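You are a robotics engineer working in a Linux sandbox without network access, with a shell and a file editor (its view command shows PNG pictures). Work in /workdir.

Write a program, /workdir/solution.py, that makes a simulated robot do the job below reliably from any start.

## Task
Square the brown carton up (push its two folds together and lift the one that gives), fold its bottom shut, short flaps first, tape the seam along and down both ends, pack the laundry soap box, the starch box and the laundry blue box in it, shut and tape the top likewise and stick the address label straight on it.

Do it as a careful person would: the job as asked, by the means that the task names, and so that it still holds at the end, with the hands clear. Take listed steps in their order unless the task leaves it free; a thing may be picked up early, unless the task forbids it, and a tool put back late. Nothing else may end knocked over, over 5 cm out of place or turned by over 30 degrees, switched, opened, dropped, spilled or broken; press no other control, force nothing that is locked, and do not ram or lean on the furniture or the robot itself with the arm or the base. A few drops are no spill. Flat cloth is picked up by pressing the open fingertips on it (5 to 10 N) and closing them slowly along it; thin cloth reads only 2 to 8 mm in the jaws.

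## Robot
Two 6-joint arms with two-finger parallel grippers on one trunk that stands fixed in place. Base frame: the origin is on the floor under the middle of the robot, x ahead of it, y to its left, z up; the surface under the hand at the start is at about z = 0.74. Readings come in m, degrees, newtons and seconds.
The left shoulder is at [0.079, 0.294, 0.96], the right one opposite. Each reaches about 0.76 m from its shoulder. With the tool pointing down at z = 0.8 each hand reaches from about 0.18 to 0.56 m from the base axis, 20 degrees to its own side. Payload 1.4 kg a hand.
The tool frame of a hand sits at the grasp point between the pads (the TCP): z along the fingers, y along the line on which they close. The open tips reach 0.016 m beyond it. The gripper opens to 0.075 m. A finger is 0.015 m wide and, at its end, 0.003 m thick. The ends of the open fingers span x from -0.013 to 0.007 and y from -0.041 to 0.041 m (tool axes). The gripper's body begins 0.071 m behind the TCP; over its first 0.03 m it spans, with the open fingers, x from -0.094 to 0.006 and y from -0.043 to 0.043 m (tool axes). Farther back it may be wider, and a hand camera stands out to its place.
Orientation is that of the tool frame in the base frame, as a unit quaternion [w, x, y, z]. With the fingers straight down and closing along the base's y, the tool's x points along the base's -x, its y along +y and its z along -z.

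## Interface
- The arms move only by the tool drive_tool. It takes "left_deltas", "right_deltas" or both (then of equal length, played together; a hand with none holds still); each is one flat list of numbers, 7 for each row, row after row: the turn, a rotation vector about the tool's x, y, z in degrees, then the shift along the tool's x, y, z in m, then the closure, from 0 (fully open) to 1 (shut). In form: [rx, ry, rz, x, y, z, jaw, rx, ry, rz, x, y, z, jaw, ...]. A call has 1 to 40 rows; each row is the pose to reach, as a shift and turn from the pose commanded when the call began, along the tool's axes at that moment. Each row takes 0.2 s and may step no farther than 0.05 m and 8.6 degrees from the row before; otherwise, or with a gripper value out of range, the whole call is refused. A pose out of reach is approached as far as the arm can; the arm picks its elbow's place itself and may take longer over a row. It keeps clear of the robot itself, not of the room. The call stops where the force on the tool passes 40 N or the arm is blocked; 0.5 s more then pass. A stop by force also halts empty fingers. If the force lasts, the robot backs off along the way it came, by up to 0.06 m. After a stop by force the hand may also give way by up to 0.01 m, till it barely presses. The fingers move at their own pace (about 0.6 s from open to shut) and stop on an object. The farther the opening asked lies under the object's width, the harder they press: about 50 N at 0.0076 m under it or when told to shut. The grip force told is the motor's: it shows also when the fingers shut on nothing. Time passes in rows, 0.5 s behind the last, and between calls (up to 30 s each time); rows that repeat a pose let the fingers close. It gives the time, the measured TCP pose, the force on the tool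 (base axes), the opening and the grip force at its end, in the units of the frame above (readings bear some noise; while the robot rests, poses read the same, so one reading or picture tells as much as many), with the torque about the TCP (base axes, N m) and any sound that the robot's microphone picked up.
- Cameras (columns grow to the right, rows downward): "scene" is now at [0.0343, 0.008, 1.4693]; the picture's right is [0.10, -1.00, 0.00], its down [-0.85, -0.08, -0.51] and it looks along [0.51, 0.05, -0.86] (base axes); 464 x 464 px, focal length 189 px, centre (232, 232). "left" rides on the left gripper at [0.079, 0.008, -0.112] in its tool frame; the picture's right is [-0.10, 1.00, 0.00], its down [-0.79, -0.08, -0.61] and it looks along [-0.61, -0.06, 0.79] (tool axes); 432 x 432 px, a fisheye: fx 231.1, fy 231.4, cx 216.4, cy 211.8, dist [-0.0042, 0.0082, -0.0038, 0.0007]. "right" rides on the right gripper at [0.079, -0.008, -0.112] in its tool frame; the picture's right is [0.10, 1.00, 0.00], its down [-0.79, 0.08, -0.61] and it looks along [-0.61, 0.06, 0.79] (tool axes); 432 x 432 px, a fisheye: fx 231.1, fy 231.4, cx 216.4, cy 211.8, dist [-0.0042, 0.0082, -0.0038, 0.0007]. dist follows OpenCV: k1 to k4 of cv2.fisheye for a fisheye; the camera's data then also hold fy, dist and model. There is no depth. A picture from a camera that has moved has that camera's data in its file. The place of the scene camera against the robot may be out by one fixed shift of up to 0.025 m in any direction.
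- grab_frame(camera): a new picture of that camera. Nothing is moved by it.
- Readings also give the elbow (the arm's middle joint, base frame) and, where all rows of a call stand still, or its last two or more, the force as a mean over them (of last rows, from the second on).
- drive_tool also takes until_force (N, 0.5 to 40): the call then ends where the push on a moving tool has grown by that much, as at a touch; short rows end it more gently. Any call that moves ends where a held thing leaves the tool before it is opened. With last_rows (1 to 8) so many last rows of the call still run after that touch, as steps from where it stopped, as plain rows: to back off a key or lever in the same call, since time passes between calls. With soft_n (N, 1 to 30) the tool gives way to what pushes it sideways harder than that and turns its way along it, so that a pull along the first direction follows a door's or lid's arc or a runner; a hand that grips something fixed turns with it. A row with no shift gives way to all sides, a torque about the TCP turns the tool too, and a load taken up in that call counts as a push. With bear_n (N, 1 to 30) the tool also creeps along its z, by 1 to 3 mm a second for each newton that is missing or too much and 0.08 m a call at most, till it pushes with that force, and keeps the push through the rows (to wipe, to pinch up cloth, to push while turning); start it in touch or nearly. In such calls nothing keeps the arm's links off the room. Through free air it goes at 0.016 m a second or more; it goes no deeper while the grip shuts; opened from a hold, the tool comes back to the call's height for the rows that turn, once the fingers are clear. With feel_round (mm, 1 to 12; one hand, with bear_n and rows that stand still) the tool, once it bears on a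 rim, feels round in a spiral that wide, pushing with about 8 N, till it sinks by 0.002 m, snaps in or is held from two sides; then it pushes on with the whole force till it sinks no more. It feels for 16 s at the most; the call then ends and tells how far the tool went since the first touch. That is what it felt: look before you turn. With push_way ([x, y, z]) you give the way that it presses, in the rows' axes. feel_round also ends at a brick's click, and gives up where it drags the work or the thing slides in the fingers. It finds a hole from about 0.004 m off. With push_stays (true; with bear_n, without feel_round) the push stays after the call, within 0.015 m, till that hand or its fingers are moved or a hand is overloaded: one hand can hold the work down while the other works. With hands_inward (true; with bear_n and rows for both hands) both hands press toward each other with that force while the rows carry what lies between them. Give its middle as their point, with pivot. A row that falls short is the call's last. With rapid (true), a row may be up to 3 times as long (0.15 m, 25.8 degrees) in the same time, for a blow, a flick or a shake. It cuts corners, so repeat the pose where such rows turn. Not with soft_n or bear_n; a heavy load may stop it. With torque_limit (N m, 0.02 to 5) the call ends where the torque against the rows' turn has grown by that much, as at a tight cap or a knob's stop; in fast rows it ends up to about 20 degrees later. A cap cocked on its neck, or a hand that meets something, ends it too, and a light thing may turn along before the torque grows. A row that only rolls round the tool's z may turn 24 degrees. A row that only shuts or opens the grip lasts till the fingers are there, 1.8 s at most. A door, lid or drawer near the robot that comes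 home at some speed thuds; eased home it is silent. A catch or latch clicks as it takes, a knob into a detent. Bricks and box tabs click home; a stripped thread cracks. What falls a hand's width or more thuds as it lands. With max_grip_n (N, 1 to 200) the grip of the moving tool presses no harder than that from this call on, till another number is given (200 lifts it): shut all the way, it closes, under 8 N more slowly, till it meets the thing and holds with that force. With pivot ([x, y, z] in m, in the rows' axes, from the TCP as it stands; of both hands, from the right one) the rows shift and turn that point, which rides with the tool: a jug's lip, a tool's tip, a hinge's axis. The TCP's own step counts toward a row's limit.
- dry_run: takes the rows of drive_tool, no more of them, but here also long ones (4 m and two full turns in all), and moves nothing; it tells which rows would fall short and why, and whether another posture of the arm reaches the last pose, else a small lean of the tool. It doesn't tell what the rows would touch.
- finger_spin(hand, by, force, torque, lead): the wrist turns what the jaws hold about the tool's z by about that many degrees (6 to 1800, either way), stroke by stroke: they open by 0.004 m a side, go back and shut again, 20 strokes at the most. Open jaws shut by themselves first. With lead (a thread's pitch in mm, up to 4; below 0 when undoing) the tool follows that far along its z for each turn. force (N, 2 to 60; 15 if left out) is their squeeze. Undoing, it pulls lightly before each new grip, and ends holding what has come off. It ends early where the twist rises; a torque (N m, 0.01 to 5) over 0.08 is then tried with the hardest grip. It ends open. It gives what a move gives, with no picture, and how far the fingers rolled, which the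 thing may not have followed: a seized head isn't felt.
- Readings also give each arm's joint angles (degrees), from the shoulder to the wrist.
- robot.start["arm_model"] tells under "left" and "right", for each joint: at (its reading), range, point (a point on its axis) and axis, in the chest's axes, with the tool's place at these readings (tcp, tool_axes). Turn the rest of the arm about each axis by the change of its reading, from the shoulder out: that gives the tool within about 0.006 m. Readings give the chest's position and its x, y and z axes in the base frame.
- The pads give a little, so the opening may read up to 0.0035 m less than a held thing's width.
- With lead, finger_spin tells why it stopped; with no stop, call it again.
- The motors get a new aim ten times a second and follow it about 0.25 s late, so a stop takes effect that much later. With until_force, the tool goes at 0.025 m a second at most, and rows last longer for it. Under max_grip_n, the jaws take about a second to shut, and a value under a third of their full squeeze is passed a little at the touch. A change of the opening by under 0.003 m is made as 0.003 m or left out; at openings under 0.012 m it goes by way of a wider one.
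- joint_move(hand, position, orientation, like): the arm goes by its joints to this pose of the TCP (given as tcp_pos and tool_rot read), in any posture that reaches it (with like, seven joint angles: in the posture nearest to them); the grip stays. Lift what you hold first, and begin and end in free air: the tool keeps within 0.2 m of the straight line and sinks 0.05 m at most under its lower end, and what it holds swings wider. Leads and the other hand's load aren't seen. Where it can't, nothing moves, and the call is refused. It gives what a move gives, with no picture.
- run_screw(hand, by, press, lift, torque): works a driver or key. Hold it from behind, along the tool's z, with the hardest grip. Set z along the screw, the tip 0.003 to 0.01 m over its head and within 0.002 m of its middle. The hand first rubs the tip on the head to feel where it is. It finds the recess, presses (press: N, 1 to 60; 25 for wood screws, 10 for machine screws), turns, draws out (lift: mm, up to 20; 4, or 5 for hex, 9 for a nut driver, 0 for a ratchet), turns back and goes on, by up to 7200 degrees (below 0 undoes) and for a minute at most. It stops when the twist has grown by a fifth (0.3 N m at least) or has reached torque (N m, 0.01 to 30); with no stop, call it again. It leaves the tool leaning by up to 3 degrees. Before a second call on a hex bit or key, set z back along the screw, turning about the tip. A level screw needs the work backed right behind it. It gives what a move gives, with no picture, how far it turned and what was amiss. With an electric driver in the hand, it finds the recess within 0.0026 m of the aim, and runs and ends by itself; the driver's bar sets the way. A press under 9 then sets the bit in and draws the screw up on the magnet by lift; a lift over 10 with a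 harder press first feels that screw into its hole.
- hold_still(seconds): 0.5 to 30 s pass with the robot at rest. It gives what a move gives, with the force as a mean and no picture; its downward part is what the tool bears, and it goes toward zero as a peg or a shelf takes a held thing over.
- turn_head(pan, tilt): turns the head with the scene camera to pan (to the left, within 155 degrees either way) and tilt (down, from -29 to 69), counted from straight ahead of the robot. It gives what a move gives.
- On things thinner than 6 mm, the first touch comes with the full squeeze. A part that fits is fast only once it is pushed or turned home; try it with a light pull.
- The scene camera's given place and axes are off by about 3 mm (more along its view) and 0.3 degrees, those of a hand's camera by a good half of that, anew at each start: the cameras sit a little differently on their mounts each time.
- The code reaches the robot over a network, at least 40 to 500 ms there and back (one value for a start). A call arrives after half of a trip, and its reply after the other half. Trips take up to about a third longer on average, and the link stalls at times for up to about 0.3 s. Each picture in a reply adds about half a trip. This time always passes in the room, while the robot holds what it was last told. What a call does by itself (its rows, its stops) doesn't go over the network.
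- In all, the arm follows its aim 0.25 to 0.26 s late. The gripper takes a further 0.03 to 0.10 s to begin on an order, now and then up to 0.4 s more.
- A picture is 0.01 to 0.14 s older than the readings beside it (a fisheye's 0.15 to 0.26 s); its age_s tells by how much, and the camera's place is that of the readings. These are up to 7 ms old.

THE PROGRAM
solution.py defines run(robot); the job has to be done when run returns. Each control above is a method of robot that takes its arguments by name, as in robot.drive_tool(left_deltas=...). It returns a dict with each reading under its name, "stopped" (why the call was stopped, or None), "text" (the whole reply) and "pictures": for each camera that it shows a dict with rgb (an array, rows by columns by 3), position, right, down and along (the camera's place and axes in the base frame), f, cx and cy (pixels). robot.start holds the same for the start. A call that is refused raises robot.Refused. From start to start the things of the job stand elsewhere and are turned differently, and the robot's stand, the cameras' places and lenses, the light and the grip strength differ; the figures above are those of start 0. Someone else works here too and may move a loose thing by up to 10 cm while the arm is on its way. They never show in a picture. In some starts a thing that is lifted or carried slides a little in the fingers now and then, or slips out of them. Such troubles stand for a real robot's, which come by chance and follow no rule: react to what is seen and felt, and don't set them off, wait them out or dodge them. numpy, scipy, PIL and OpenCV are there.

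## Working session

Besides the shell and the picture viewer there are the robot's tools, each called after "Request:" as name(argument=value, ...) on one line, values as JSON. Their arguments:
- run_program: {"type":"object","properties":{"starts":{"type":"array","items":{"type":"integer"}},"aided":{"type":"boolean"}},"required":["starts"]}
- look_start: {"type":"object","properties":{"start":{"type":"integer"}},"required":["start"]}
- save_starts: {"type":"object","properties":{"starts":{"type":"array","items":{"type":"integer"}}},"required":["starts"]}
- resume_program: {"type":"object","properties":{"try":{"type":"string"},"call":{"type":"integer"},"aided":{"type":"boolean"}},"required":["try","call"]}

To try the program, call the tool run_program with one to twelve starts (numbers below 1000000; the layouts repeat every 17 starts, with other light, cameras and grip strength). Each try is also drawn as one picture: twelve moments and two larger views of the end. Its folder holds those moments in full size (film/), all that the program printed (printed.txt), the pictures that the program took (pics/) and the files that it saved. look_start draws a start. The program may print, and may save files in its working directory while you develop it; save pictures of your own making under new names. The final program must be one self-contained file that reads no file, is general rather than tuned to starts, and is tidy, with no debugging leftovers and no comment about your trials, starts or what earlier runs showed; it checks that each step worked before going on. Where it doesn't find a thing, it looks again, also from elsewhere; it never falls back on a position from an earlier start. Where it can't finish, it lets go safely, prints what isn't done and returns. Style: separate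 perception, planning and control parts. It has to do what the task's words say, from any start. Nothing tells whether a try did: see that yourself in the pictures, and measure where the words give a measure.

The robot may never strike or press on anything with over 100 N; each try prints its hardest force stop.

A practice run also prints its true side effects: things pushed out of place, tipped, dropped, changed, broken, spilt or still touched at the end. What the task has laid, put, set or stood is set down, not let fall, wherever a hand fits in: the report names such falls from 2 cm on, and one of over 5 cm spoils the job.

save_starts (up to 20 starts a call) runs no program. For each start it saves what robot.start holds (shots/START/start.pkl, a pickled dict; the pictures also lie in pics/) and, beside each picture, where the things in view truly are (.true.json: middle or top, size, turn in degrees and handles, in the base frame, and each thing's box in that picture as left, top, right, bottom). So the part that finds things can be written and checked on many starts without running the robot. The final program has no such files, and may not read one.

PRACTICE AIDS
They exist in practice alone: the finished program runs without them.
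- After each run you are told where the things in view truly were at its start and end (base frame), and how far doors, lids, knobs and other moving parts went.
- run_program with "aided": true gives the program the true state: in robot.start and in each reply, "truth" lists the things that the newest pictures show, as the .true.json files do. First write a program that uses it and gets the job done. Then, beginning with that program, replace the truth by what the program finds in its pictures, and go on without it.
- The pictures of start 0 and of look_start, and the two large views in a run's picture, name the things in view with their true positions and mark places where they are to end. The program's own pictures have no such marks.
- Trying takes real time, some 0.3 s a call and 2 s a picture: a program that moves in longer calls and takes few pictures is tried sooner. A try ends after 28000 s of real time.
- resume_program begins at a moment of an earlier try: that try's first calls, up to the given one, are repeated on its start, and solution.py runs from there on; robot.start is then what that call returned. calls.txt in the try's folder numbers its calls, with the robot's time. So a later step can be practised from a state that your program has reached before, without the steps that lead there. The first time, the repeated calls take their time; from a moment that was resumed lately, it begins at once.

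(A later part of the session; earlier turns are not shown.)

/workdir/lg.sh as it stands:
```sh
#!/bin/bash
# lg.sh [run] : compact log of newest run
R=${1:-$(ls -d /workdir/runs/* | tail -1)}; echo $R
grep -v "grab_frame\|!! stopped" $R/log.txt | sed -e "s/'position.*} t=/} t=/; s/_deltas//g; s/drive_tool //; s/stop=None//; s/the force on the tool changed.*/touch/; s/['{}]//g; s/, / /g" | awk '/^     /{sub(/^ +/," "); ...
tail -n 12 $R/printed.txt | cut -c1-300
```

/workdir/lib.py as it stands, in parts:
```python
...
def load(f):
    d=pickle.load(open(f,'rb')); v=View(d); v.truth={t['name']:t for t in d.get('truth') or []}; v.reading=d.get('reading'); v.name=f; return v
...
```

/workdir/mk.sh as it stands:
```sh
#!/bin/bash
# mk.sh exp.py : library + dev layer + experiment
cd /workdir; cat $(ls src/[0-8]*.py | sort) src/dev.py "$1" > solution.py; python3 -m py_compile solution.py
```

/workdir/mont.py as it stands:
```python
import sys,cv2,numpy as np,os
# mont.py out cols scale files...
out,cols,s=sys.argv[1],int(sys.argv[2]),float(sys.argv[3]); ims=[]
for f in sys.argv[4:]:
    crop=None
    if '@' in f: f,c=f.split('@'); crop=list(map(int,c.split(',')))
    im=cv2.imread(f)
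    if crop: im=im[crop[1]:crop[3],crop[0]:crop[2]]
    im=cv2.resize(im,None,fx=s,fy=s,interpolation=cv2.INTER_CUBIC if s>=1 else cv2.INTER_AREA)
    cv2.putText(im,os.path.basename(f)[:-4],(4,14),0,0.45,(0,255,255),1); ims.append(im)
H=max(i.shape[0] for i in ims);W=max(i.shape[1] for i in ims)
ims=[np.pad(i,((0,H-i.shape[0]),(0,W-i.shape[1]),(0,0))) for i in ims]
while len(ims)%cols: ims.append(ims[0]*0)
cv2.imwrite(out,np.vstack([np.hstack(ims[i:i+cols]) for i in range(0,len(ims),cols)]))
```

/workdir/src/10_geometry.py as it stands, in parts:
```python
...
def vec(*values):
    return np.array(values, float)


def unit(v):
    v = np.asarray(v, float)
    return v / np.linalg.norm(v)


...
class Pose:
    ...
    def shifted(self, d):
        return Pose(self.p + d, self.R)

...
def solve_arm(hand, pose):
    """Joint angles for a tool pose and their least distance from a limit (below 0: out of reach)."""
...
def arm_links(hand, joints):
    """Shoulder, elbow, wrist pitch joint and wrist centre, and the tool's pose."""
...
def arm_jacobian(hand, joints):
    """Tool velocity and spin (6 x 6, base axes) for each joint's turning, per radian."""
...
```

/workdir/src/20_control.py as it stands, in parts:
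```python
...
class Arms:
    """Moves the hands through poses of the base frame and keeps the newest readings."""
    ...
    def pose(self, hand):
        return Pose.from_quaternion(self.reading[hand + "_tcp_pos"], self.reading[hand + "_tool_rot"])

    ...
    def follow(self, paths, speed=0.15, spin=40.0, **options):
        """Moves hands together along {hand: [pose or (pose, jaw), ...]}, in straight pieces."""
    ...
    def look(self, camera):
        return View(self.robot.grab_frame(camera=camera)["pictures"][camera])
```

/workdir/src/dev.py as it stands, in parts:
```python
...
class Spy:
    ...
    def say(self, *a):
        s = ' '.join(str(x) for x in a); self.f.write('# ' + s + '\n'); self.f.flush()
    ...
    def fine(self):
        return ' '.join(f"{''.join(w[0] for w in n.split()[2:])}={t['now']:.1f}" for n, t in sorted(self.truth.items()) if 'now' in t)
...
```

View /workdir/v/a.png

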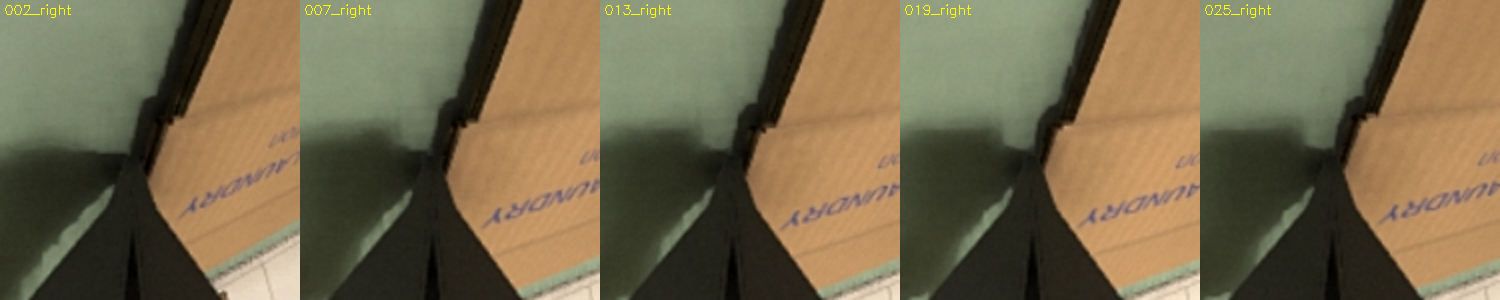

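```bash
cd /workdir; cat >> src/10_geometry.py <<'E'


JOINT_STIFFNESS = vec(4.2, 4.2, 4.2, 0.24, 0.24, 0.2)   # N m per degree


def pressing(hand, pose, force, at=None):
    """The pose to command so that the soft arm stands at `pose` and exerts `force` at the point `at`."""
    joints = solve_arm(hand, pose)[0]
    lever = 0.016 * pose.R[:, 2] if at is None else at - pose.p
    torques = arm_jacobian(hand, joints).T @ np.r_[force, np.cross(lever, force)]
    return arm_links(hand, joints + torques / JOINT_STIFFNESS)[1]
E
cat > exp/e7.py <<'E'
def run(robot):
    S=Spy(robot); A=Arms(S)
    A.look('left'); A.look('right')
    L=A.aim['left'].shifted(-0.005*Y); R=A.aim['right']
    for h in (0.003,0.005,0.007,0.009):
        A.follow({'left':[L,L,L],'right':[R.shifted(-0.012*Y),R.shifted(-0.012*Y+h*Z),R.shifted(h*Z)]},speed=0.04)
        S.say('h',h); A.look('right')
        for F,up in ((6,0.002),(12,0.008),(20,0.012),(27,0.012),(34,0.012)):
            d=unit(vec(0,0.34,-up))
            A.follow({'left':[pressing('left',L.shifted(-0.0001*F*Y),-F*d-2*Z)],'right':[pressing('right',R.shifted((h+up)*Z+0.0001*F*Y),F*d)]},speed=0.04,spin=10)
            S.say(F,S.fine(),S.truth['brown carton back wall']['centre'])
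            if S.truth['brown carton left wall']['now']>4: A.look('scene'); return
        A.look('right')
        A.follow({'left':[L],'right':[R.shifted(h*Z)]},speed=0.08)
E
./mk.sh exp/e7.py
```

```text
(no output)
```

Request:
resume_program(try="005_start0", call=22, aided=true)

```text
start 0: the program ran to its end; ended at 45 s after 18 calls; force stops 0; side effects: order carton is still touched; order carton right is still touched; order carton back is still touched; order carton left is still touched; picture: runs/009_start0/film.png
truly, at the start (base frame, m): brown carton middle [0.445, -0.088, 0.742], turned -88.0 degrees; laundry soap box middle [0.358, 0.17, 0.755], turned -145.0 degrees; brown carton inside top [0.403, -0.09, 0.813], turned -88.0 degrees; starch box middle [0.535, 0.088, 0.758], turned -168.0 degrees; laundry blue box middle [0.346, 0.267, 0.757], turned 44.0 degrees; address label middle [0.499, 0.217, 0.815], turned -71.0 degrees; brown carton left bottom flap middle [0.364, -0.061, 0.748], turned to 0.0 degrees (shut 90.0, open 0.0); label feeder middle [0.523, 0.225, 0.777], turned -71.0 degrees; brown carton front bottom flap middle [0.361, -0.092, 0.742], turned to 0.0 degrees (shut 90.0, open 0.0); brown carton left wall middle [0.444, -0.058, 0.748], turned to 2.0 degrees (shut 90.0, open 0.0); brown carton back bottom flap middle [0.366, -0.231, 0.751], turned to 0.0 degrees (shut 90.0, open 0.0); brown carton back wall middle [0.45, -0.228, 0.751], turned to 178.0 degrees (shut 90.0, open 0.0); brown carton left top flap middle [0.524, -0.055, 0.748], turned to 0.0 degrees (shut 90.0, open 0.0); brown carton front top flap middle [0.529, -0.085, 0.742], turned to 0.0 degrees (shut 90.0, open 0.0); brown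 carton back top flap middle [0.534, -0.225, 0.751], turned to 0.0 degrees (shut 90.0, open 0.0)
truly, at the end (base frame, m): brown carton middle [0.458, -0.087, 0.742], turned -88.0 degrees; laundry soap box middle [0.358, 0.17, 0.755], turned -145.0 degrees; brown carton inside top [0.416, -0.089, 0.814], turned -88.0 degrees; starch box middle [0.535, 0.088, 0.758], turned -168.0 degrees; laundry blue box middle [0.346, 0.267, 0.757], turned 44.0 degrees; address label middle [0.499, 0.217, 0.815], turned -71.0 degrees; brown carton left wall middle [0.457, -0.057, 0.755], turned to 7.2 degrees (shut 90.0, open 0.0); brown carton right wall middle [0.463, -0.257, 0.75], turned to 7.2 degrees (shut 90.0, open 0.0); brown carton left bottom flap middle [0.377, -0.059, 0.755], turned to -0.2 degrees (shut 90.0, open 0.0); brown carton right bottom flap middle [0.383, -0.259, 0.75], turned to -0.0 degrees (shut 90.0, open 0.0); brown carton back wall middle [0.462, -0.226, 0.763], turned to 172.8 degrees (shut 90.0, open 0.0); brown carton front bottom flap middle [0.374, -0.09, 0.742], turned to 0.7 degrees (shut 90.0, open 0.0); brown carton back bottom flap middle [0.378, -0.229, 0.763], turned to 0.0 degrees (shut 90.0, open 0.0); blue tape gun middle [0.489, -0.453, 0.769], turned 5.0 degrees; brown carton left top flap middle [0.537, -0.055, 0.755], turned to 0.0 degrees (shut 90.0, open 0.0); brown carton back top flap middle [0.546, -0.224, 0.763], turned to 0.0 degrees (shut 90.0, open 0.0)
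truly, parts that move: brown carton left bottom flap turns from 90 (shut) to 0 (open) degrees: 0 at the start, -0.2 to 0 on the way, -0.2 at the end; brown carton front bottom flap turns from 90 (shut) to 0 (open) degrees: 0 at the start, 0 to 0.7 on the way, 0.7 at the end; brown carton left wall turns from 90 (shut) to 0 (open) degrees: 2 at the start, 2 to 7.2 on the way, 7.2 at the end; brown carton back bottom flap turns from 90 (shut) to 0 (open) degrees: 0 at the start, 0 to 0 on the way, 0 at the end; brown carton back wall turns from 90 (shut) to 0 (open) degrees: 178 at the start, 172.8 to 178 on the way, 172.8 at the end; brown carton left top flap turns from 90 (shut) to 0 (open) degrees: 0 at the start, 0 to 0 on the way, 0 at the end; brown carton front top flap turns from 90 (shut) to 0 (open) degrees: 0 at the start, 0 to 0 on the way, 0 at the end; brown carton back top flap turns from 90 (shut) to 0 (open) degrees: 0 at the start, 0 to 0 on the way, 0 at the end
```

```bash
cd /workdir; ./lg.sh | sed 's/ T=[^o]*o=[^ ]* g=[^ ]*//g' | cut -c1-150; K=$(ls -d runs/* | tail -1)/k; python3 mont.py v/a.png 5 2 $(for f in $K/*right.png; do echo $f@150,100,300,250; done)
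```

```text
/workdir/runs/009_start0

3 left: 5 right: 5 t=27.2  left p=[0.4187 0.0128 0.7644] F=[-0.3 2.0 0.7] right p=[0.43 -0.3365 0.7516] F=[0.9 -2.0 -1.8]
# h 0.003
5 left: 3 right: 3 t=28.9  left p=[0.4163 0.0124 0.7633] F=[-1.9 8.8 1.8] right p=[0.4294 -0.3325 0.7536] F=[0.9 -8.5 -1.6]
# 6 bbf=0.0 btf=0.0 bw=178.0 fbf=0.0 lbf=0.0 ltf=0.0 lw=2.0 rbf=-0.0 rw=2.0 [0.454 -0.226 0.752]
6 left: 3 right: 3 t=30.2  left p=[0.4161 0.0108 0.7641] F=[2.9 12.5 2.5] right p=[0.4307 -0.3304 0.7604] F=[-2.8 -10.4 0.9]
# 12 bbf=0.0 btf=0.0 bw=178.0 fbf=0.0 lbf=0.0 ltf=0.0 lw=2.0 rbf=-0.0 rw=2.0 [0.455 -0.226 0.757]
7 left: 4 right: 4 t=31.8  left p=[0.4149 0.0074 0.765] F=[-4.9 22.1 2.0] right p=[0.4308 -0.3264 0.7642] F=[2.4 -20.3 -0.5]
# 20 bbf=0.0 btf=0.0 bw=178.0 fbf=0.0 lbf=0.0 ltf=0.0 lw=2.0 rbf=-0.0 rw=2.0 [0.455 -0.226 0.763]
8 left: 3 right: 3 t=33.1  left p=[0.4133 0.0048 0.7661] F=[-4.9 28.7 2.1] right p=[0.4324 -0.324 0.7649] F=[2.6 -27.7 0.0]
# 27 bbf=0.0 btf=0.0 bw=178.0 fbf=0.0 lbf=0.0 ltf=0.0 lw=2.0 rbf=-0.0 rw=2.0 [0.456 -0.226 0.764]
9 left: 3 right: 3 t=34.5  left p=[0.4132 0.0025 0.7669] F=[-5.5 33.8 -0.1] right p=[0.4338 -0.3216 0.7647] F=[4.4 -33.0 0.0]
# 34 bbf=0.0 btf=0.0 bw=178.0 fbf=0.7 lbf=-0.2 ltf=0.0 lw=2.0 rbf=-0.0 rw=2.0 [0.458 -0.226 0.765]
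11 left: 7 right: 7 t=37.0  left p=[0.4137 0.0145 0.7625] F=[-4.0 2.2 2.6] right p=[0.4305 -0.3349 0.7537] F=[-1.6 0.7 0.6]
12 left: 5 right: 5 t=38.7  left p=[0.4169 0.0147 0.7632] F=[-1.6 0.4 0.6] right p=[0.4302 -0.336 0.7532] F=[2.4 -2.8 -0.6]
# h 0.005
14 left: 3 right: 3 t=40.4  left p=[0.4159 0.0123 0.7634] F=[1.6 6.7 3.9] right p=[0.4296 -0.3329 0.7555] F=[1.6 -7.8 -1.3]
# 6 bbf=0.0 btf=0.0 bw=178.0 fbf=0.7 lbf=-0.2 ltf=0.0 lw=2.0 rbf=-0.0 rw=2.0 [0.459 -0.226 0.751]
15 left: 3 right: 3 t=41.7  left p=[0.4159 0.0103 0.7639] F=[-2.4 13.9 2.8] right p=[0.4307 -0.331 0.7613] F=[2.7 -13.5 0.6]
# 12 bbf=0.0 btf=0.0 bw=178.0 fbf=0.7 lbf=-0.2 ltf=0.0 lw=2.0 rbf=-0.0 rw=2.0 [0.46 -0.226 0.755]
16 left: 4 right: 4 t=43.3  left p=[0.4155 0.0075 0.7655] F=[-2.0 21.0 1.5] right p=[0.4312 -0.3284 0.7655] F=[2.2 -21.6 -0.4]
# 20 bbf=0.0 btf=0.0 bw=178.0 fbf=0.7 lbf=-0.2 ltf=0.0 lw=2.0 rbf=-0.0 rw=2.0 [0.46 -0.226 0.758]
17 left: 3 right: 3 t=44.6  left p=[0.4155 0.0046 0.7663] F=[-2.3 28.2 2.8] right p=[0.4324 -0.3258 0.7666] F=[1.2 -28.3 2.3]
# 27 bbf=0.0 btf=0.0 bw=172.9 fbf=0.7 lbf=-0.2 ltf=0.0 lw=7.1 rbf=-0.0 rw=7.1 [0.462 -0.226 0.763]
```

View /workdir/v/a.png

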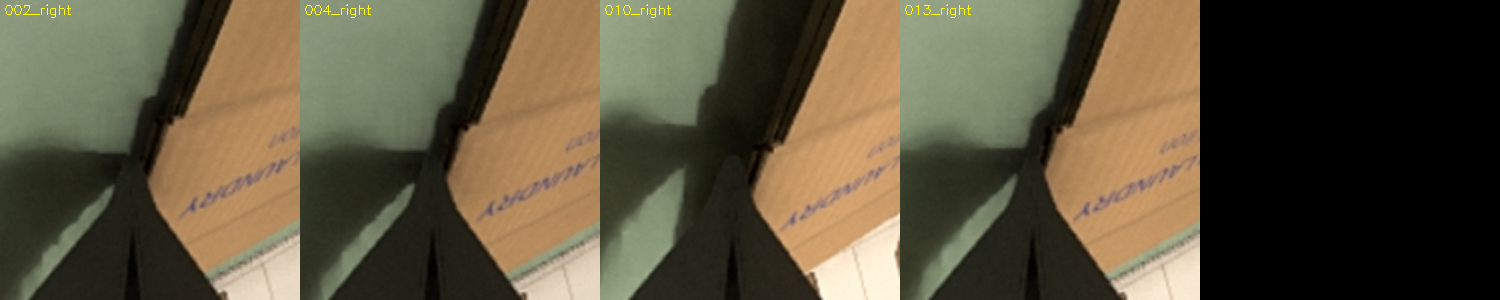

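```bash
cd /workdir; ls; ls src exp runs; wc -l src/*; cat src/10_geometry.py
```

```text
__pycache__
armerr.pkl
chk.py
exp
kin_fit.py
lg.sh
lib.py
mk.sh
mont.py
pics
runs
shots
solution.py
src
start0
t1.py
t2.py
t3.py
t4.py
t_kin.py
up.py
v
exp:
e1.py
e2.py
e3.py
e4.py
e5.py
e6.py
e7.py

runs:
002_start12
003_start12
004_start12
005_start0
006_start0
006_start12
006_start9
007_start0
008_start0
009_start0

src:
10_geometry.py
15_view.py
20_control.py
dev.py
  181 src/10_geometry.py
   44 src/15_view.py
   96 src/20_control.py
   44 src/dev.py
  365 total
import cv2
import numpy as np
from scipy.optimize import least_squares
from scipy.spatial.transform import Rotation


# ============================================================================
# Geometry
# ============================================================================

X, Y, Z = np.eye(3)


def vec(*values):
    return np.array(values, float)


def unit(v):
    v = np.asarray(v, float)
    return v / np.linalg.norm(v)


def rot(axis, degrees):
    return Rotation.from_rotvec(unit(axis) * np.radians(degrees)).as_matrix()


def rotvec(R):
    """Rotation vector of R, in degrees."""
    return np.degrees(Rotation.from_matrix(R).as_rotvec())


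def from_rotvec(degrees):
    return Rotation.from_rotvec(np.radians(degrees)).as_matrix()


def frame(z, x):
    """Axes with z as given and x as near to the given one as can be."""
    z = unit(z)
    x = unit(np.asarray(x, float) - z * np.dot(x, z))
    return np.column_stack([x, np.cross(z, x), z])


def heading(degrees):
    return vec(np.cos(np.radians(degrees)), np.sin(np.radians(degrees)), 0.0)


def yaw_of(v):
    return float(np.degrees(np.arctan2(v[1], v[0])))


def wrap(degrees, period=360.0):
    return (degrees + period / 2) % period - period / 2


class Pose:
    """A place p and axes R; `a * b` chains poses and `a(points)` carries points."""

    def __init__(self, p=(0, 0, 0), R=None):
        self.p = np.array(p, float)
        self.R = np.eye(3) if R is None else np.array(R, float)

    def __mul__(self, other):
        return Pose(self.p + self.R @ other.p, self.R @ other.R)

    def __call__(self, points):
        return np.asarray(points, float) @ self.R.T + self.p

    def inv(self):
        return Pose(-self.R.T @ self.p, self.R.T)

    def shifted(self, d):
        return Pose(self.p + d, self.R)

    def turned(self, R, about=None):
        about = self.p if about is None else about
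        return Pose(about + R @ (self.p - about), R @ self.R)

    def toward(self, other, t):
        turn = from_rotvec(t * rotvec(self.R.T @ other.R))
        return Pose(self.p + t * (other.p - self.p), self.R @ turn)

    def gap(self, other):
        """Distance in metres and in degrees."""
        return np.linalg.norm(self.p - other.p), np.linalg.norm(rotvec(self.R.T @ other.R))

    def quaternion(self):
        return [float(v) for v in np.roll(Rotation.from_matrix(self.R).as_quat(), 1)]

    @staticmethod
    def from_quaternion(p, q):
        return Pose(p, Rotation.from_quat(np.roll(q, -1)).as_matrix())


DOWN = frame(-Z, -X)


# ============================================================================
# Arm model
# ============================================================================

HANDS = ("left", "right")
SIDE = {"left": 1.0, "right": -1.0}
UPPER_ARM, FOREARM, FOREARM_CRANK, WRIST_LINK = 0.264, 0.2523, 13.76, 0.074
TCP_FROM_WRIST = vec(0.044, 0.0, 0.1663)
JOINT_LOW = vec(-148, -88, 2, -88, 2, -118)
JOINT_HIGH = vec(173, 118, 175, 88, 178, 118)


def arm_base(hand):
    return vec(0.06, 0.3 * SIDE[hand], 0.96)


def solve_arm(hand, pose):
    """Joint angles for a tool pose and their least distance from a limit (below 0: out of reach)."""
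    wrist = pose.p - pose.R @ TCP_FROM_WRIST - arm_base(hand)
    azimuth = yaw_of(wrist)
    out = heading(azimuth)
    across = np.cross(Z, out)
    z = pose.R[:, 2]
    swing = np.degrees(np.arcsin(np.clip(z @ across, -1, 1)))
    pitch = np.arctan2(z @ out, z[2]) % (2 * np.pi)
    if pitch > 1.75 * np.pi:
        pitch -= 2 * np.pi
    r = wrist @ out - 0.02 - WRIST_LINK * np.sin(pitch)
    h = wrist[2] - WRIST_LINK * np.cos(pitch)
    span = np.hypot(r, h)
    cosine = (span ** 2 - UPPER_ARM ** 2 - FOREARM ** 2) / (2 * UPPER_ARM * FOREARM)
    bend = np.arccos(np.clip(cosine, -1, 1))
    shoulder = np.degrees(np.arctan2(r, h) - np.arctan2(FOREARM * np.sin(bend), UPPER_ARM + FOREARM * np.cos(bend)))
    elbow = np.degrees(bend) + FOREARM_CRANK
    x_rest = np.cos(pitch) * out - np.sin(pitch) * Z
    roll = np.degrees(np.arctan2(np.cross(x_rest, pose.R[:, 0]) @ z, x_rest @ pose.R[:, 0]))
    side = SIDE[hand]
    joints = vec(-side * azimuth, shoulder, elbow, np.degrees(pitch) - shoulder - elbow, 90 + side * swing, -side * roll)
    stretch = 1000 * (UPPER_ARM + FOREARM - 0.004 - span)
    return joints, float(min(np.min(joints - JOINT_LOW), np.min(JOINT_HIGH - joints), stretch))


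def arm_links(hand, joints):
    """Shoulder, elbow, wrist pitch joint and wrist centre, and the tool's pose."""
    side = SIDE[hand]
    out = heading(-side * joints[0])
    across = np.cross(Z, out)

    def lean(degrees):
        return np.sin(np.radians(degrees)) * out + np.cos(np.radians(degrees)) * Z

    shoulder = arm_base(hand) + 0.02 * out
    elbow = shoulder + UPPER_ARM * lean(joints[1])
    knuckle = elbow + FOREARM * lean(joints[1] + joints[2] - FOREARM_CRANK)
    pitch = joints[1] + joints[2] + joints[3]
    wrist = knuckle + WRIST_LINK * lean(pitch)
    swing = np.radians(side * (joints[4] - 90))
    z = np.cos(swing) * lean(pitch) + np.sin(swing) * across
    R = rot(z, -side * joints[5]) @ frame(z, lean(pitch + 90))
    return np.array([shoulder, elbow, knuckle, wrist]), Pose(wrist + R @ TCP_FROM_WRIST, R)


def reach_margin(hand, *poses):
    return min(solve_arm(hand, pose)[1] for pose in poses)


def arm_jacobian(hand, joints):
    """Tool velocity and spin (6 x 6, base axes) for each joint's turning, per radian."""
    side = SIDE[hand]
    (shoulder, elbow, knuckle, wrist), tool = arm_links(hand, joints)
    across = np.cross(Z, heading(-side * joints[0]))
    axes = np.array([-side * Z, across, across, across, side * np.cross(unit(wrist - knuckle), across), -side * tool.R[:, 2]])
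    points = np.array([arm_base(hand), shoulder, elbow, knuckle, wrist, wrist])
    return np.vstack([np.cross(axes, tool.p - points).T, axes.T])


JOINT_STIFFNESS = vec(4.2, 4.2, 4.2, 0.24, 0.24, 0.2)   # N m per degree


def pressing(hand, pose, force, at=None):
    """The pose to command so that the soft arm stands at `pose` and exerts `force` at the point `at`."""
    joints = solve_arm(hand, pose)[0]
    lever = 0.016 * pose.R[:, 2] if at is None else at - pose.p
    torques = arm_jacobian(hand, joints).T @ np.r_[force, np.cross(lever, force)]
    return arm_links(hand, joints + torques / JOINT_STIFFNESS)[1]
```

```bash
cd /workdir; cat src/15_view.py src/20_control.py src/dev.py; cat mk.sh lg.sh; cat exp/e7.py
```

```text
# ============================================================================
# Cameras
# ============================================================================

class View:
    """A picture with its camera: projects points and casts rays in the base frame."""

    def __init__(self, picture):
        self.rgb = np.asarray(picture["rgb"], np.uint8)
        axes = np.column_stack([picture["right"], picture["down"], picture["along"]])
        self.pose = Pose(picture["position"], Rotation.from_matrix(axes).as_matrix())
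        self.focal = vec(picture["f"], picture.get("fy", picture["f"]))
        self.centre = vec(picture["cx"], picture["cy"]) - 0.5
        self.dist = np.asarray(picture["dist"], float) if picture.get("model") == "fisheye" else None

    def _bent(self, angle):
        return angle * (1 + sum(k * angle ** (2 * i + 2) for i, k in enumerate(self.dist)))

    def project(self, points):
        q = (np.asarray(points, float) - self.pose.p) @ self.pose.R
        if self.dist is None:
            return q[..., :2] / np.maximum(q[..., 2:], 1e-3) * self.focal + self.centre
        radius = np.maximum(np.linalg.norm(q[..., :2], axis=-1, keepdims=True), 1e-9)
        return q[..., :2] / radius * self._bent(np.arctan2(radius, q[..., 2:])) * self.focal + self.centre

    def rays(self, pixels):
        q = (np.asarray(pixels, float) - self.centre) / self.focal
        radius = np.maximum(np.linalg.norm(q, axis=-1, keepdims=True), 1e-9)
        if self.dist is None:
            angle = np.arctan(radius)
        else:
            angle = radius
            for _ in range(4):
                angle = angle + radius - self._bent(angle)
        return np.concatenate([q / radius * np.sin(angle), np.cos(angle)], axis=-1) @ self.pose.R.T

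    def on_plane(self, pixels, point, normal=Z):
        rays = self.rays(pixels)
        return self.pose.p + rays * (np.dot(point - self.pose.p, normal) / (rays @ normal))[..., None]

    def on_level(self, pixels, z):
        return self.on_plane(pixels, z * Z)


# ============================================================================
# Control
# ============================================================================

ROW_TIME, MAX_ROWS = 0.2, 40
FULL_OPENING = 0.075
OPEN, SHUT = 0.0, 1.0


class StepFailed(Exception):
    pass


def jaw_for(opening):
    return float(np.clip(1 - opening / FULL_OPENING, 0, 1))


class Arms:
    """Moves the hands through poses of the base frame and keeps the newest readings."""

    def __init__(self, robot):
        self.robot = robot
        self.reading = robot.start
        self.aim = {hand: self.pose(hand) for hand in HANDS}
        self.jaw = {hand: SHUT if self.reading[hand + "_grip_force"] > 5 else jaw_for(self.opening(hand)) for hand in HANDS}

    def pose(self, hand):
        return Pose.from_quaternion(self.reading[hand + "_tcp_pos"], self.reading[hand + "_tool_rot"])

    def force(self, hand):
        return np.array(self.reading[hand + "_force"])

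    def opening(self, hand):
        return self.reading[hand + "_opening"]

    def joints(self, hand):
        return np.delete(self.reading[hand + "_joint angles"], 2)

    def play(self, rows, **options):
        """Plays rows {hand: [(pose, jaw), ...]}; returns why it was stopped, or None."""
        count = len(next(iter(rows.values())))
        for first in range(0, count, MAX_ROWS):
            deltas = {}
            for hand, steps in rows.items():
                back = self.aim[hand].inv()
                flat = []
                for pose, jaw in steps[first:first + MAX_ROWS]:
                    step = back * pose
                    flat += [*rotvec(step.R), *step.p, jaw]
                deltas[hand + "_deltas"] = [round(float(v), 5) for v in flat]
            self.reading = self.robot.drive_tool(**deltas, **options)
            stopped = self.reading["stopped"]
            for hand, steps in rows.items():
                self.aim[hand], self.jaw[hand] = steps[first:first + MAX_ROWS][-1]
                if stopped or "bear_n" in options or "soft_n" in options:
                    self.aim[hand] = self.pose(hand)
            if stopped:
                return stopped
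        return None

    def follow(self, paths, speed=0.15, spin=40.0, **options):
        """Moves hands together along {hand: [pose or (pose, jaw), ...]}, in straight pieces."""
        rows = {hand: [] for hand in paths}
        at = {hand: (self.aim[hand], self.jaw[hand]) for hand in paths}
        for stops in zip(*paths.values()):
            goals = {hand: stop if isinstance(stop, tuple) else (stop, at[hand][1]) for hand, stop in zip(paths, stops)}
            gaps = np.array([at[hand][0].gap(goals[hand][0]) for hand in paths]).max(axis=0)
            count = max(1, int(np.ceil(max(gaps[0] / speed, gaps[1] / spin) / ROW_TIME - 1e-6)))
            for hand in paths:
                (a, jaw_a), (b, jaw_b) = at[hand], goals[hand]
                rows[hand] += [(a.toward(b, t), jaw_a + t * (jaw_b - jaw_a)) for t in np.arange(1, count + 1) / count]
            at = goals
        return self.play(rows, **options)

    def move(self, hand, *stops, **options):
        return self.follow({hand: list(stops)}, **options)

    def shift(self, hand, d, **options):
        return self.move(hand, self.aim[hand].shifted(d), **options)

    def grip(self, hand, jaw, **options):
        return self.play({hand: [(self.aim[hand], jaw)]}, **options)

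    def swing(self, hand, pose):
        """Goes to a pose by the joints, through free air."""
        self.reading = self.robot.joint_move(hand=hand, position=[float(v) for v in pose.p], orientation=pose.quaternion())
        self.aim[hand] = self.pose(hand) if self.reading["stopped"] else pose
        return self.reading["stopped"]

    def wait(self, seconds):
        self.reading = self.robot.hold_still(seconds=seconds)

    def look(self, camera):
        return View(self.robot.grab_frame(camera=camera)["pictures"][camera])


# ---- development only ----
import pickle, time, os, sys
np.set_printoptions(precision=4, suppress=True, linewidth=200)
class Spy:
    def __init__(self, robot):
        self.r = robot; self.start = robot.start; self.Refused = robot.Refused; self.n = 0; self.log = []
        self.truth = {}; self.note(robot.start); self.f = open('log.txt', 'w'); self.npic = 0
    def note(self, rep):
        for t in rep.get('truth', []) or []: self.truth[t['name']] = t
    def __getattr__(self, name):
        def call(**kw):
            self.n += 1
            rep = getattr(self.r, name)(**kw)
            self.note(rep)
            opts = {k: (len(v) // 7 if k.endswith('deltas') else v) for k, v in kw.items()}
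            line = f"{self.n} {name} {opts} t={rep.get('time_s')} stop={rep.get('stopped')}"
            for h in HANDS:
                if h + '_tcp_pos' in rep and (h + '_deltas' in kw or kw.get('hand') == h or name == 'hold_still'):
                    line += f"\n     {h} p={rep[h+'_tcp_pos']} F={rep[h+'_force']} T={rep[h+'_wrist_torque']} o={rep[h+'_opening']} g={rep[h+'_grip_force']}"
            known = ('time_s', 'left_', 'right_', 'chest', 'head pan', 'left joints allow', 'right joints allow', 'taken')
            extra = [l for l in rep.get('text', '').split('\n') if not l.startswith(known)]
            if extra: line += '\n     !! ' + ' | '.join(extra)
            self.f.write(line + '\n'); self.f.flush()
            if name == 'grab_frame':
                c = kw['camera']; self.npic += 1
                pic = dict(rep['pictures'][c]); pic['truth'] = rep.get('truth'); pic['reading'] = {k: v for k, v in self.last.items() if k not in ('pictures', 'truth', 'text')} if 'last' in self.__dict__ else None
                os.makedirs('k', exist_ok=True)
                pickle.dump(pic, open(f'k/{self.n:03d}_{c}.pkl', 'wb'))
                cv2.imwrite(f'k/{self.n:03d}_{c}.png', np.asarray(pic['rgb'])[..., ::-1])
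            elif 'time_s' in rep: self.last = rep
            return rep
        return call
    def say(self, *a):
        s = ' '.join(str(x) for x in a); self.f.write('# ' + s + '\n'); self.f.flush()
    def angles(self):
        return ' '.join(f"{''.join(w[0] for w in n.split()[2:])}={t['now']:.0f}" for n, t in sorted(self.truth.items()) if 'now' in t)
    def fine(self):
        return ' '.join(f"{''.join(w[0] for w in n.split()[2:])}={t['now']:.1f}" for n, t in sorted(self.truth.items()) if 'now' in t)
def stiff(S, A, h):
    dq = A.joints(h) - solve_arm(h, A.aim[h])[0]
    tau = arm_jacobian(h, A.joints(h)).T @ np.r_[A.force(h), A.reading[h + '_wrist_torque']]
    S.say('K', h, np.round(dq, 2).tolist(), np.round(tau, 2).tolist())
#!/bin/bash
# mk.sh exp.py : library + dev layer + experiment
cd /workdir; cat $(ls src/[0-8]*.py | sort) src/dev.py "$1" > solution.py; python3 -m py_compile solution.py
#!/bin/bash
# lg.sh [run] : compact log of newest run
R=${1:-$(ls -d /workdir/runs/* | tail -1)}; echo $R
grep -v "grab_frame\|!! stopped" $R/log.txt | sed -e "s/'position.*} t=/} t=/; s/_deltas//g; s/drive_tool //; s/stop=None//; s/the force on the tool changed.*/touch/; s/['{}]//g; s/, / /g" | awk '/^     /{sub(/^ +/," "); printf "%s",$0; next}{printf "\n%s",$0}END{print ""}' | cut -c1-${W:-260}
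tail -n 12 $R/printed.txt | cut -c1-300
def run(robot):
    S=Spy(robot); A=Arms(S)
    A.look('left'); A.look('right')
    L=A.aim['left'].shifted(-0.005*Y); R=A.aim['right']
    for h in (0.003,0.005,0.007,0.009):
        A.follow({'left':[L,L,L],'right':[R.shifted(-0.012*Y),R.shifted(-0.012*Y+h*Z),R.shifted(h*Z)]},speed=0.04)
        S.say('h',h); A.look('right')
        for F,up in ((6,0.002),(12,0.008),(20,0.012),(27,0.012),(34,0.012)):
            d=unit(vec(0,0.34,-up))
            A.follow({'left':[pressing('left',L.shifted(-0.0001*F*Y),-F*d-2*Z)],'right':[pressing('right',R.shifted((h+up)*Z+0.0001*F*Y),F*d)]},speed=0.04,spin=10)
            S.say(F,S.fine(),S.truth['brown carton back wall']['centre'])
            if S.truth['brown carton left wall']['now']>4: A.look('scene'); return
        A.look('right')
        A.follow({'left':[L],'right':[R.shifted(h*Z)]},speed=0.08)
```

```bash
cd /workdir; ./lg.sh runs/009_start0 | tail -40; cat runs/009_start0/calls.txt | tail -25; ls runs/009_start0 runs/009_start0/k; python3 -c "
import json
for t in json.load(open('shots/0/pics/000_scene.true.json')): print(t)
"; cat lib.py; cat mont.py
```

```text
runs/009_start0

3 left: 5 right: 5 t=27.2  left p=[0.4187 0.0128 0.7644] F=[-0.3 2.0 0.7] T=[-0.03 -0.03 -0.02] o=0.0 g=36.1 right p=[0.43 -0.3365 0.7516] F=[0.9 -2.0 -1.8] T=[0.02 0.03 0.0] o=0.0 g=36.7
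# h 0.003
5 left: 3 right: 3 t=28.9  left p=[0.4163 0.0124 0.7633] F=[-1.9 8.8 1.8] T=[0.0 0.01 0.02] o=0.0 g=36.1 right p=[0.4294 -0.3325 0.7536] F=[0.9 -8.5 -1.6] T=[-0.04 -0.05 0.0] o=0.0 g=37.0
# 6 bbf=0.0 btf=0.0 bw=178.0 fbf=0.0 lbf=0.0 ltf=0.0 lw=2.0 rbf=-0.0 rw=2.0 [0.454 -0.226 0.752]
6 left: 3 right: 3 t=30.2  left p=[0.4161 0.0108 0.7641] F=[2.9 12.5 2.5] T=[0.19 0.07 0.01] o=0.0 g=35.7 right p=[0.4307 -0.3304 0.7604] F=[-2.8 -10.4 0.9] T=[-0.17 -0.04 -0.02] o=0.0 g=36.8
# 12 bbf=0.0 btf=0.0 bw=178.0 fbf=0.0 lbf=0.0 ltf=0.0 lw=2.0 rbf=-0.0 rw=2.0 [0.455 -0.226 0.757]
7 left: 4 right: 4 t=31.8  left p=[0.4149 0.0074 0.765] F=[-4.9 22.1 2.0] T=[0.17 -0.02 0.12] o=0.0 g=36.0 right p=[0.4308 -0.3264 0.7642] F=[2.4 -20.3 -0.5] T=[-0.08 -0.03 -0.18] o=0.0 g=36.0
# 20 bbf=0.0 btf=0.0 bw=178.0 fbf=0.0 lbf=0.0 ltf=0.0 lw=2.0 rbf=-0.0 rw=2.0 [0.455 -0.226 0.763]
8 left: 3 right: 3 t=33.1  left p=[0.4133 0.0048 0.7661] F=[-4.9 28.7 2.1] T=[0.31 -0.09 0.21] o=0.0 g=35.8 right p=[0.4324 -0.324 0.7649] F=[2.6 -27.7 0.0] T=[-0.1 -0.07 -0.19] o=0.0 g=36.0
# 27 bbf=0.0 btf=0.0 bw=178.0 fbf=0.0 lbf=0.0 ltf=0.0 lw=2.0 rbf=-0.0 rw=2.0 [0.456 -0.226 0.764]
9 left: 3 right: 3 t=34.5  left p=[0.4132 0.0025 0.7669] F=[-5.5 33.8 -0.1] T=[0.33 -0.06 0.24] o=0.0 g=35.6 right p=[0.4338 -0.3216 0.7647] F=[4.4 -33.0 0.0] T=[-0.09 -0.04 -0.26] o=0.0 g=36.7
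# 34 bbf=0.0 btf=0.0 bw=178.0 fbf=0.7 lbf=-0.2 ltf=0.0 lw=2.0 rbf=-0.0 rw=2.0 [0.458 -0.226 0.765]
11 left: 7 right: 7 t=37.0  left p=[0.4137 0.0145 0.7625] F=[-4.0 2.2 2.6] T=[0.07 0.01 -0.03] o=0.0 g=36.3 right p=[0.4305 -0.3349 0.7537] F=[-1.6 0.7 0.6] T=[-0.03 -0.02 0.01] o=0.0 g=36.6
12 left: 5 right: 5 t=38.7  left p=[0.4169 0.0147 0.7632] F=[-1.6 0.4 0.6] T=[0.0 0.04 -0.01] o=0.0 g=35.8 right p=[0.4302 -0.336 0.7532] F=[2.4 -2.8 -0.6] T=[0.01 0.01 0.03] o=0.0 g=36.6
# h 0.005
14 left: 3 right: 3 t=40.4  left p=[0.4159 0.0123 0.7634] F=[1.6 6.7 3.9] T=[0.1 0.01 -0.01] o=0.0 g=35.9 right p=[0.4296 -0.3329 0.7555] F=[1.6 -7.8 -1.3] T=[-0.04 -0.03 0.04] o=0.0 g=36.3
# 6 bbf=0.0 btf=0.0 bw=178.0 fbf=0.7 lbf=-0.2 ltf=0.0 lw=2.0 rbf=-0.0 rw=2.0 [0.459 -0.226 0.751]
15 left: 3 right: 3 t=41.7  left p=[0.4159 0.0103 0.7639] F=[-2.4 13.9 2.8] T=[0.1 0.04 0.05] o=0.0 g=35.9 right p=[0.4307 -0.331 0.7613] F=[2.7 -13.5 0.6] T=[-0.13 -0.03 0.03] o=0.0 g=36.3
# 12 bbf=0.0 btf=0.0 bw=178.0 fbf=0.7 lbf=-0.2 ltf=0.0 lw=2.0 rbf=-0.0 rw=2.0 [0.46 -0.226 0.755]
16 left: 4 right: 4 t=43.3  left p=[0.4155 0.0075 0.7655] F=[-2.0 21.0 1.5] T=[0.15 0.03 0.08] o=0.0 g=35.8 right p=[0.4312 -0.3284 0.7655] F=[2.2 -21.6 -0.4] T=[-0.14 -0.06 0.03] o=0.0 g=36.5
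# 20 bbf=0.0 btf=0.0 bw=178.0 fbf=0.7 lbf=-0.2 ltf=0.0 lw=2.0 rbf=-0.0 rw=2.0 [0.46 -0.226 0.758]
17 left: 3 right: 3 t=44.6  left p=[0.4155 0.0046 0.7663] F=[-2.3 28.2 2.8] T=[0.22 0.03 0.13] o=0.0 g=35.5 right p=[0.4324 -0.3258 0.7666] F=[1.2 -28.3 2.3] T=[-0.28 0.0 -0.12] o=0.0 g=36.3
# 27 bbf=0.0 btf=0.0 bw=172.9 fbf=0.7 lbf=-0.2 ltf=0.0 lw=7.1 rbf=-0.0 rw=7.1 [0.462 -0.226 0.763]
16 18.2 s drive_tool
17 20.9 s drive_tool
18 21.1 s grab_frame
19 21.5 s grab_frame
20 21.9 s grab_frame
21 23.5 s drive_tool
22 24.7 s drive_tool
23 24.9 s grab_frame
24 25.3 s grab_frame
25 27.2 s drive_tool
26 27.4 s grab_frame
27 28.9 s drive_tool
28 30.2 s drive_tool
29 31.8 s drive_tool
30 33.1 s drive_tool
31 34.5 s drive_tool
32 34.7 s grab_frame
33 37.0 s drive_tool
34 38.7 s drive_tool
35 38.9 s grab_frame
36 40.4 s drive_tool
37 41.7 s drive_tool
38 43.3 s drive_tool
39 44.6 s drive_tool
40 44.9 s grab_frame
runs/009_start0:
calls.txt
film
film.png
k
log.txt
pics
printed.txt
solution.py

runs/009_start0/k:
001_left.pkl
001_left.png
002_right.pkl
002_right.png
004_right.pkl
004_right.png
010_right.pkl
010_right.png
013_right.pkl
013_right.png
018_scene.pkl
018_scene.png
time_s
things
import glob,pickle
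for f in sorted(glob.glob('/workdir/src/[0-8]*.py')): exec(open(f).read())
np.set_printoptions(precision=4,suppress=True,linewidth=200)
def load(f):
    d=pickle.load(open(f,'rb')); v=View(d); v.truth={t['name']:t for t in d.get('truth') or []}; v.reading=d.get('reading'); v.name=f; return v
def rectify(v,origin,ax,ay,w,h,res=0.001):
    gx,gy=np.meshgrid(np.arange(-w/2,w/2,res)+res/2,np.arange(-h/2,h/2,res)+res/2)
    P=origin+gx[...,None]*ax+gy[...,None]*ay
    u=v.project(P).astype(np.float32)
    return cv2.remap(v.rgb,u[...,0],u[...,1],cv2.INTER_CUBIC)
def save(name,rgb): cv2.imwrite('/workdir/v/'+name+'.png',np.ascontiguousarray(rgb[...,::-1]))
def grid(ims,cols):
    H=max(i.shape[0] for i in ims);W=max(i.shape[1] for i in ims)
    ims=[np.pad(i,((0,H-i.shape[0]),(0,W-i.shape[1]),(0,0))) for i in ims]
    while len(ims)%cols: ims.append(ims[0]*0)
    return np.vstack([np.hstack(ims[i:i+cols]) for i in range(0,len(ims),cols)])
import sys,cv2,numpy as np,os
# mont.py out cols scale files...
out,cols,s=sys.argv[1],int(sys.argv[2]),float(sys.argv[3]); ims=[]
for f in sys.argv[4:]:
    crop=None
    if '@' in f: f,c=f.split('@'); crop=list(map(int,c.split(',')))
    im=cv2.imread(f)
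    if crop: im=im[crop[1]:crop[3],crop[0]:crop[2]]
    im=cv2.resize(im,None,fx=s,fy=s,interpolation=cv2.INTER_CUBIC if s>=1 else cv2.INTER_AREA)
    cv2.putText(im,os.path.basename(f)[:-4],(4,14),0,0.45,(0,255,255),1); ims.append(im)
H=max(i.shape[0] for i in ims);W=max(i.shape[1] for i in ims)
ims=[np.pad(i,((0,H-i.shape[0]),(0,W-i.shape[1]),(0,0))) for i in ims]
while len(ims)%cols: ims.append(ims[0]*0)
cv2.imwrite(out,np.vstack([np.hstack(ims[i:i+cols]) for i in range(0,len(ims),cols)]))
```

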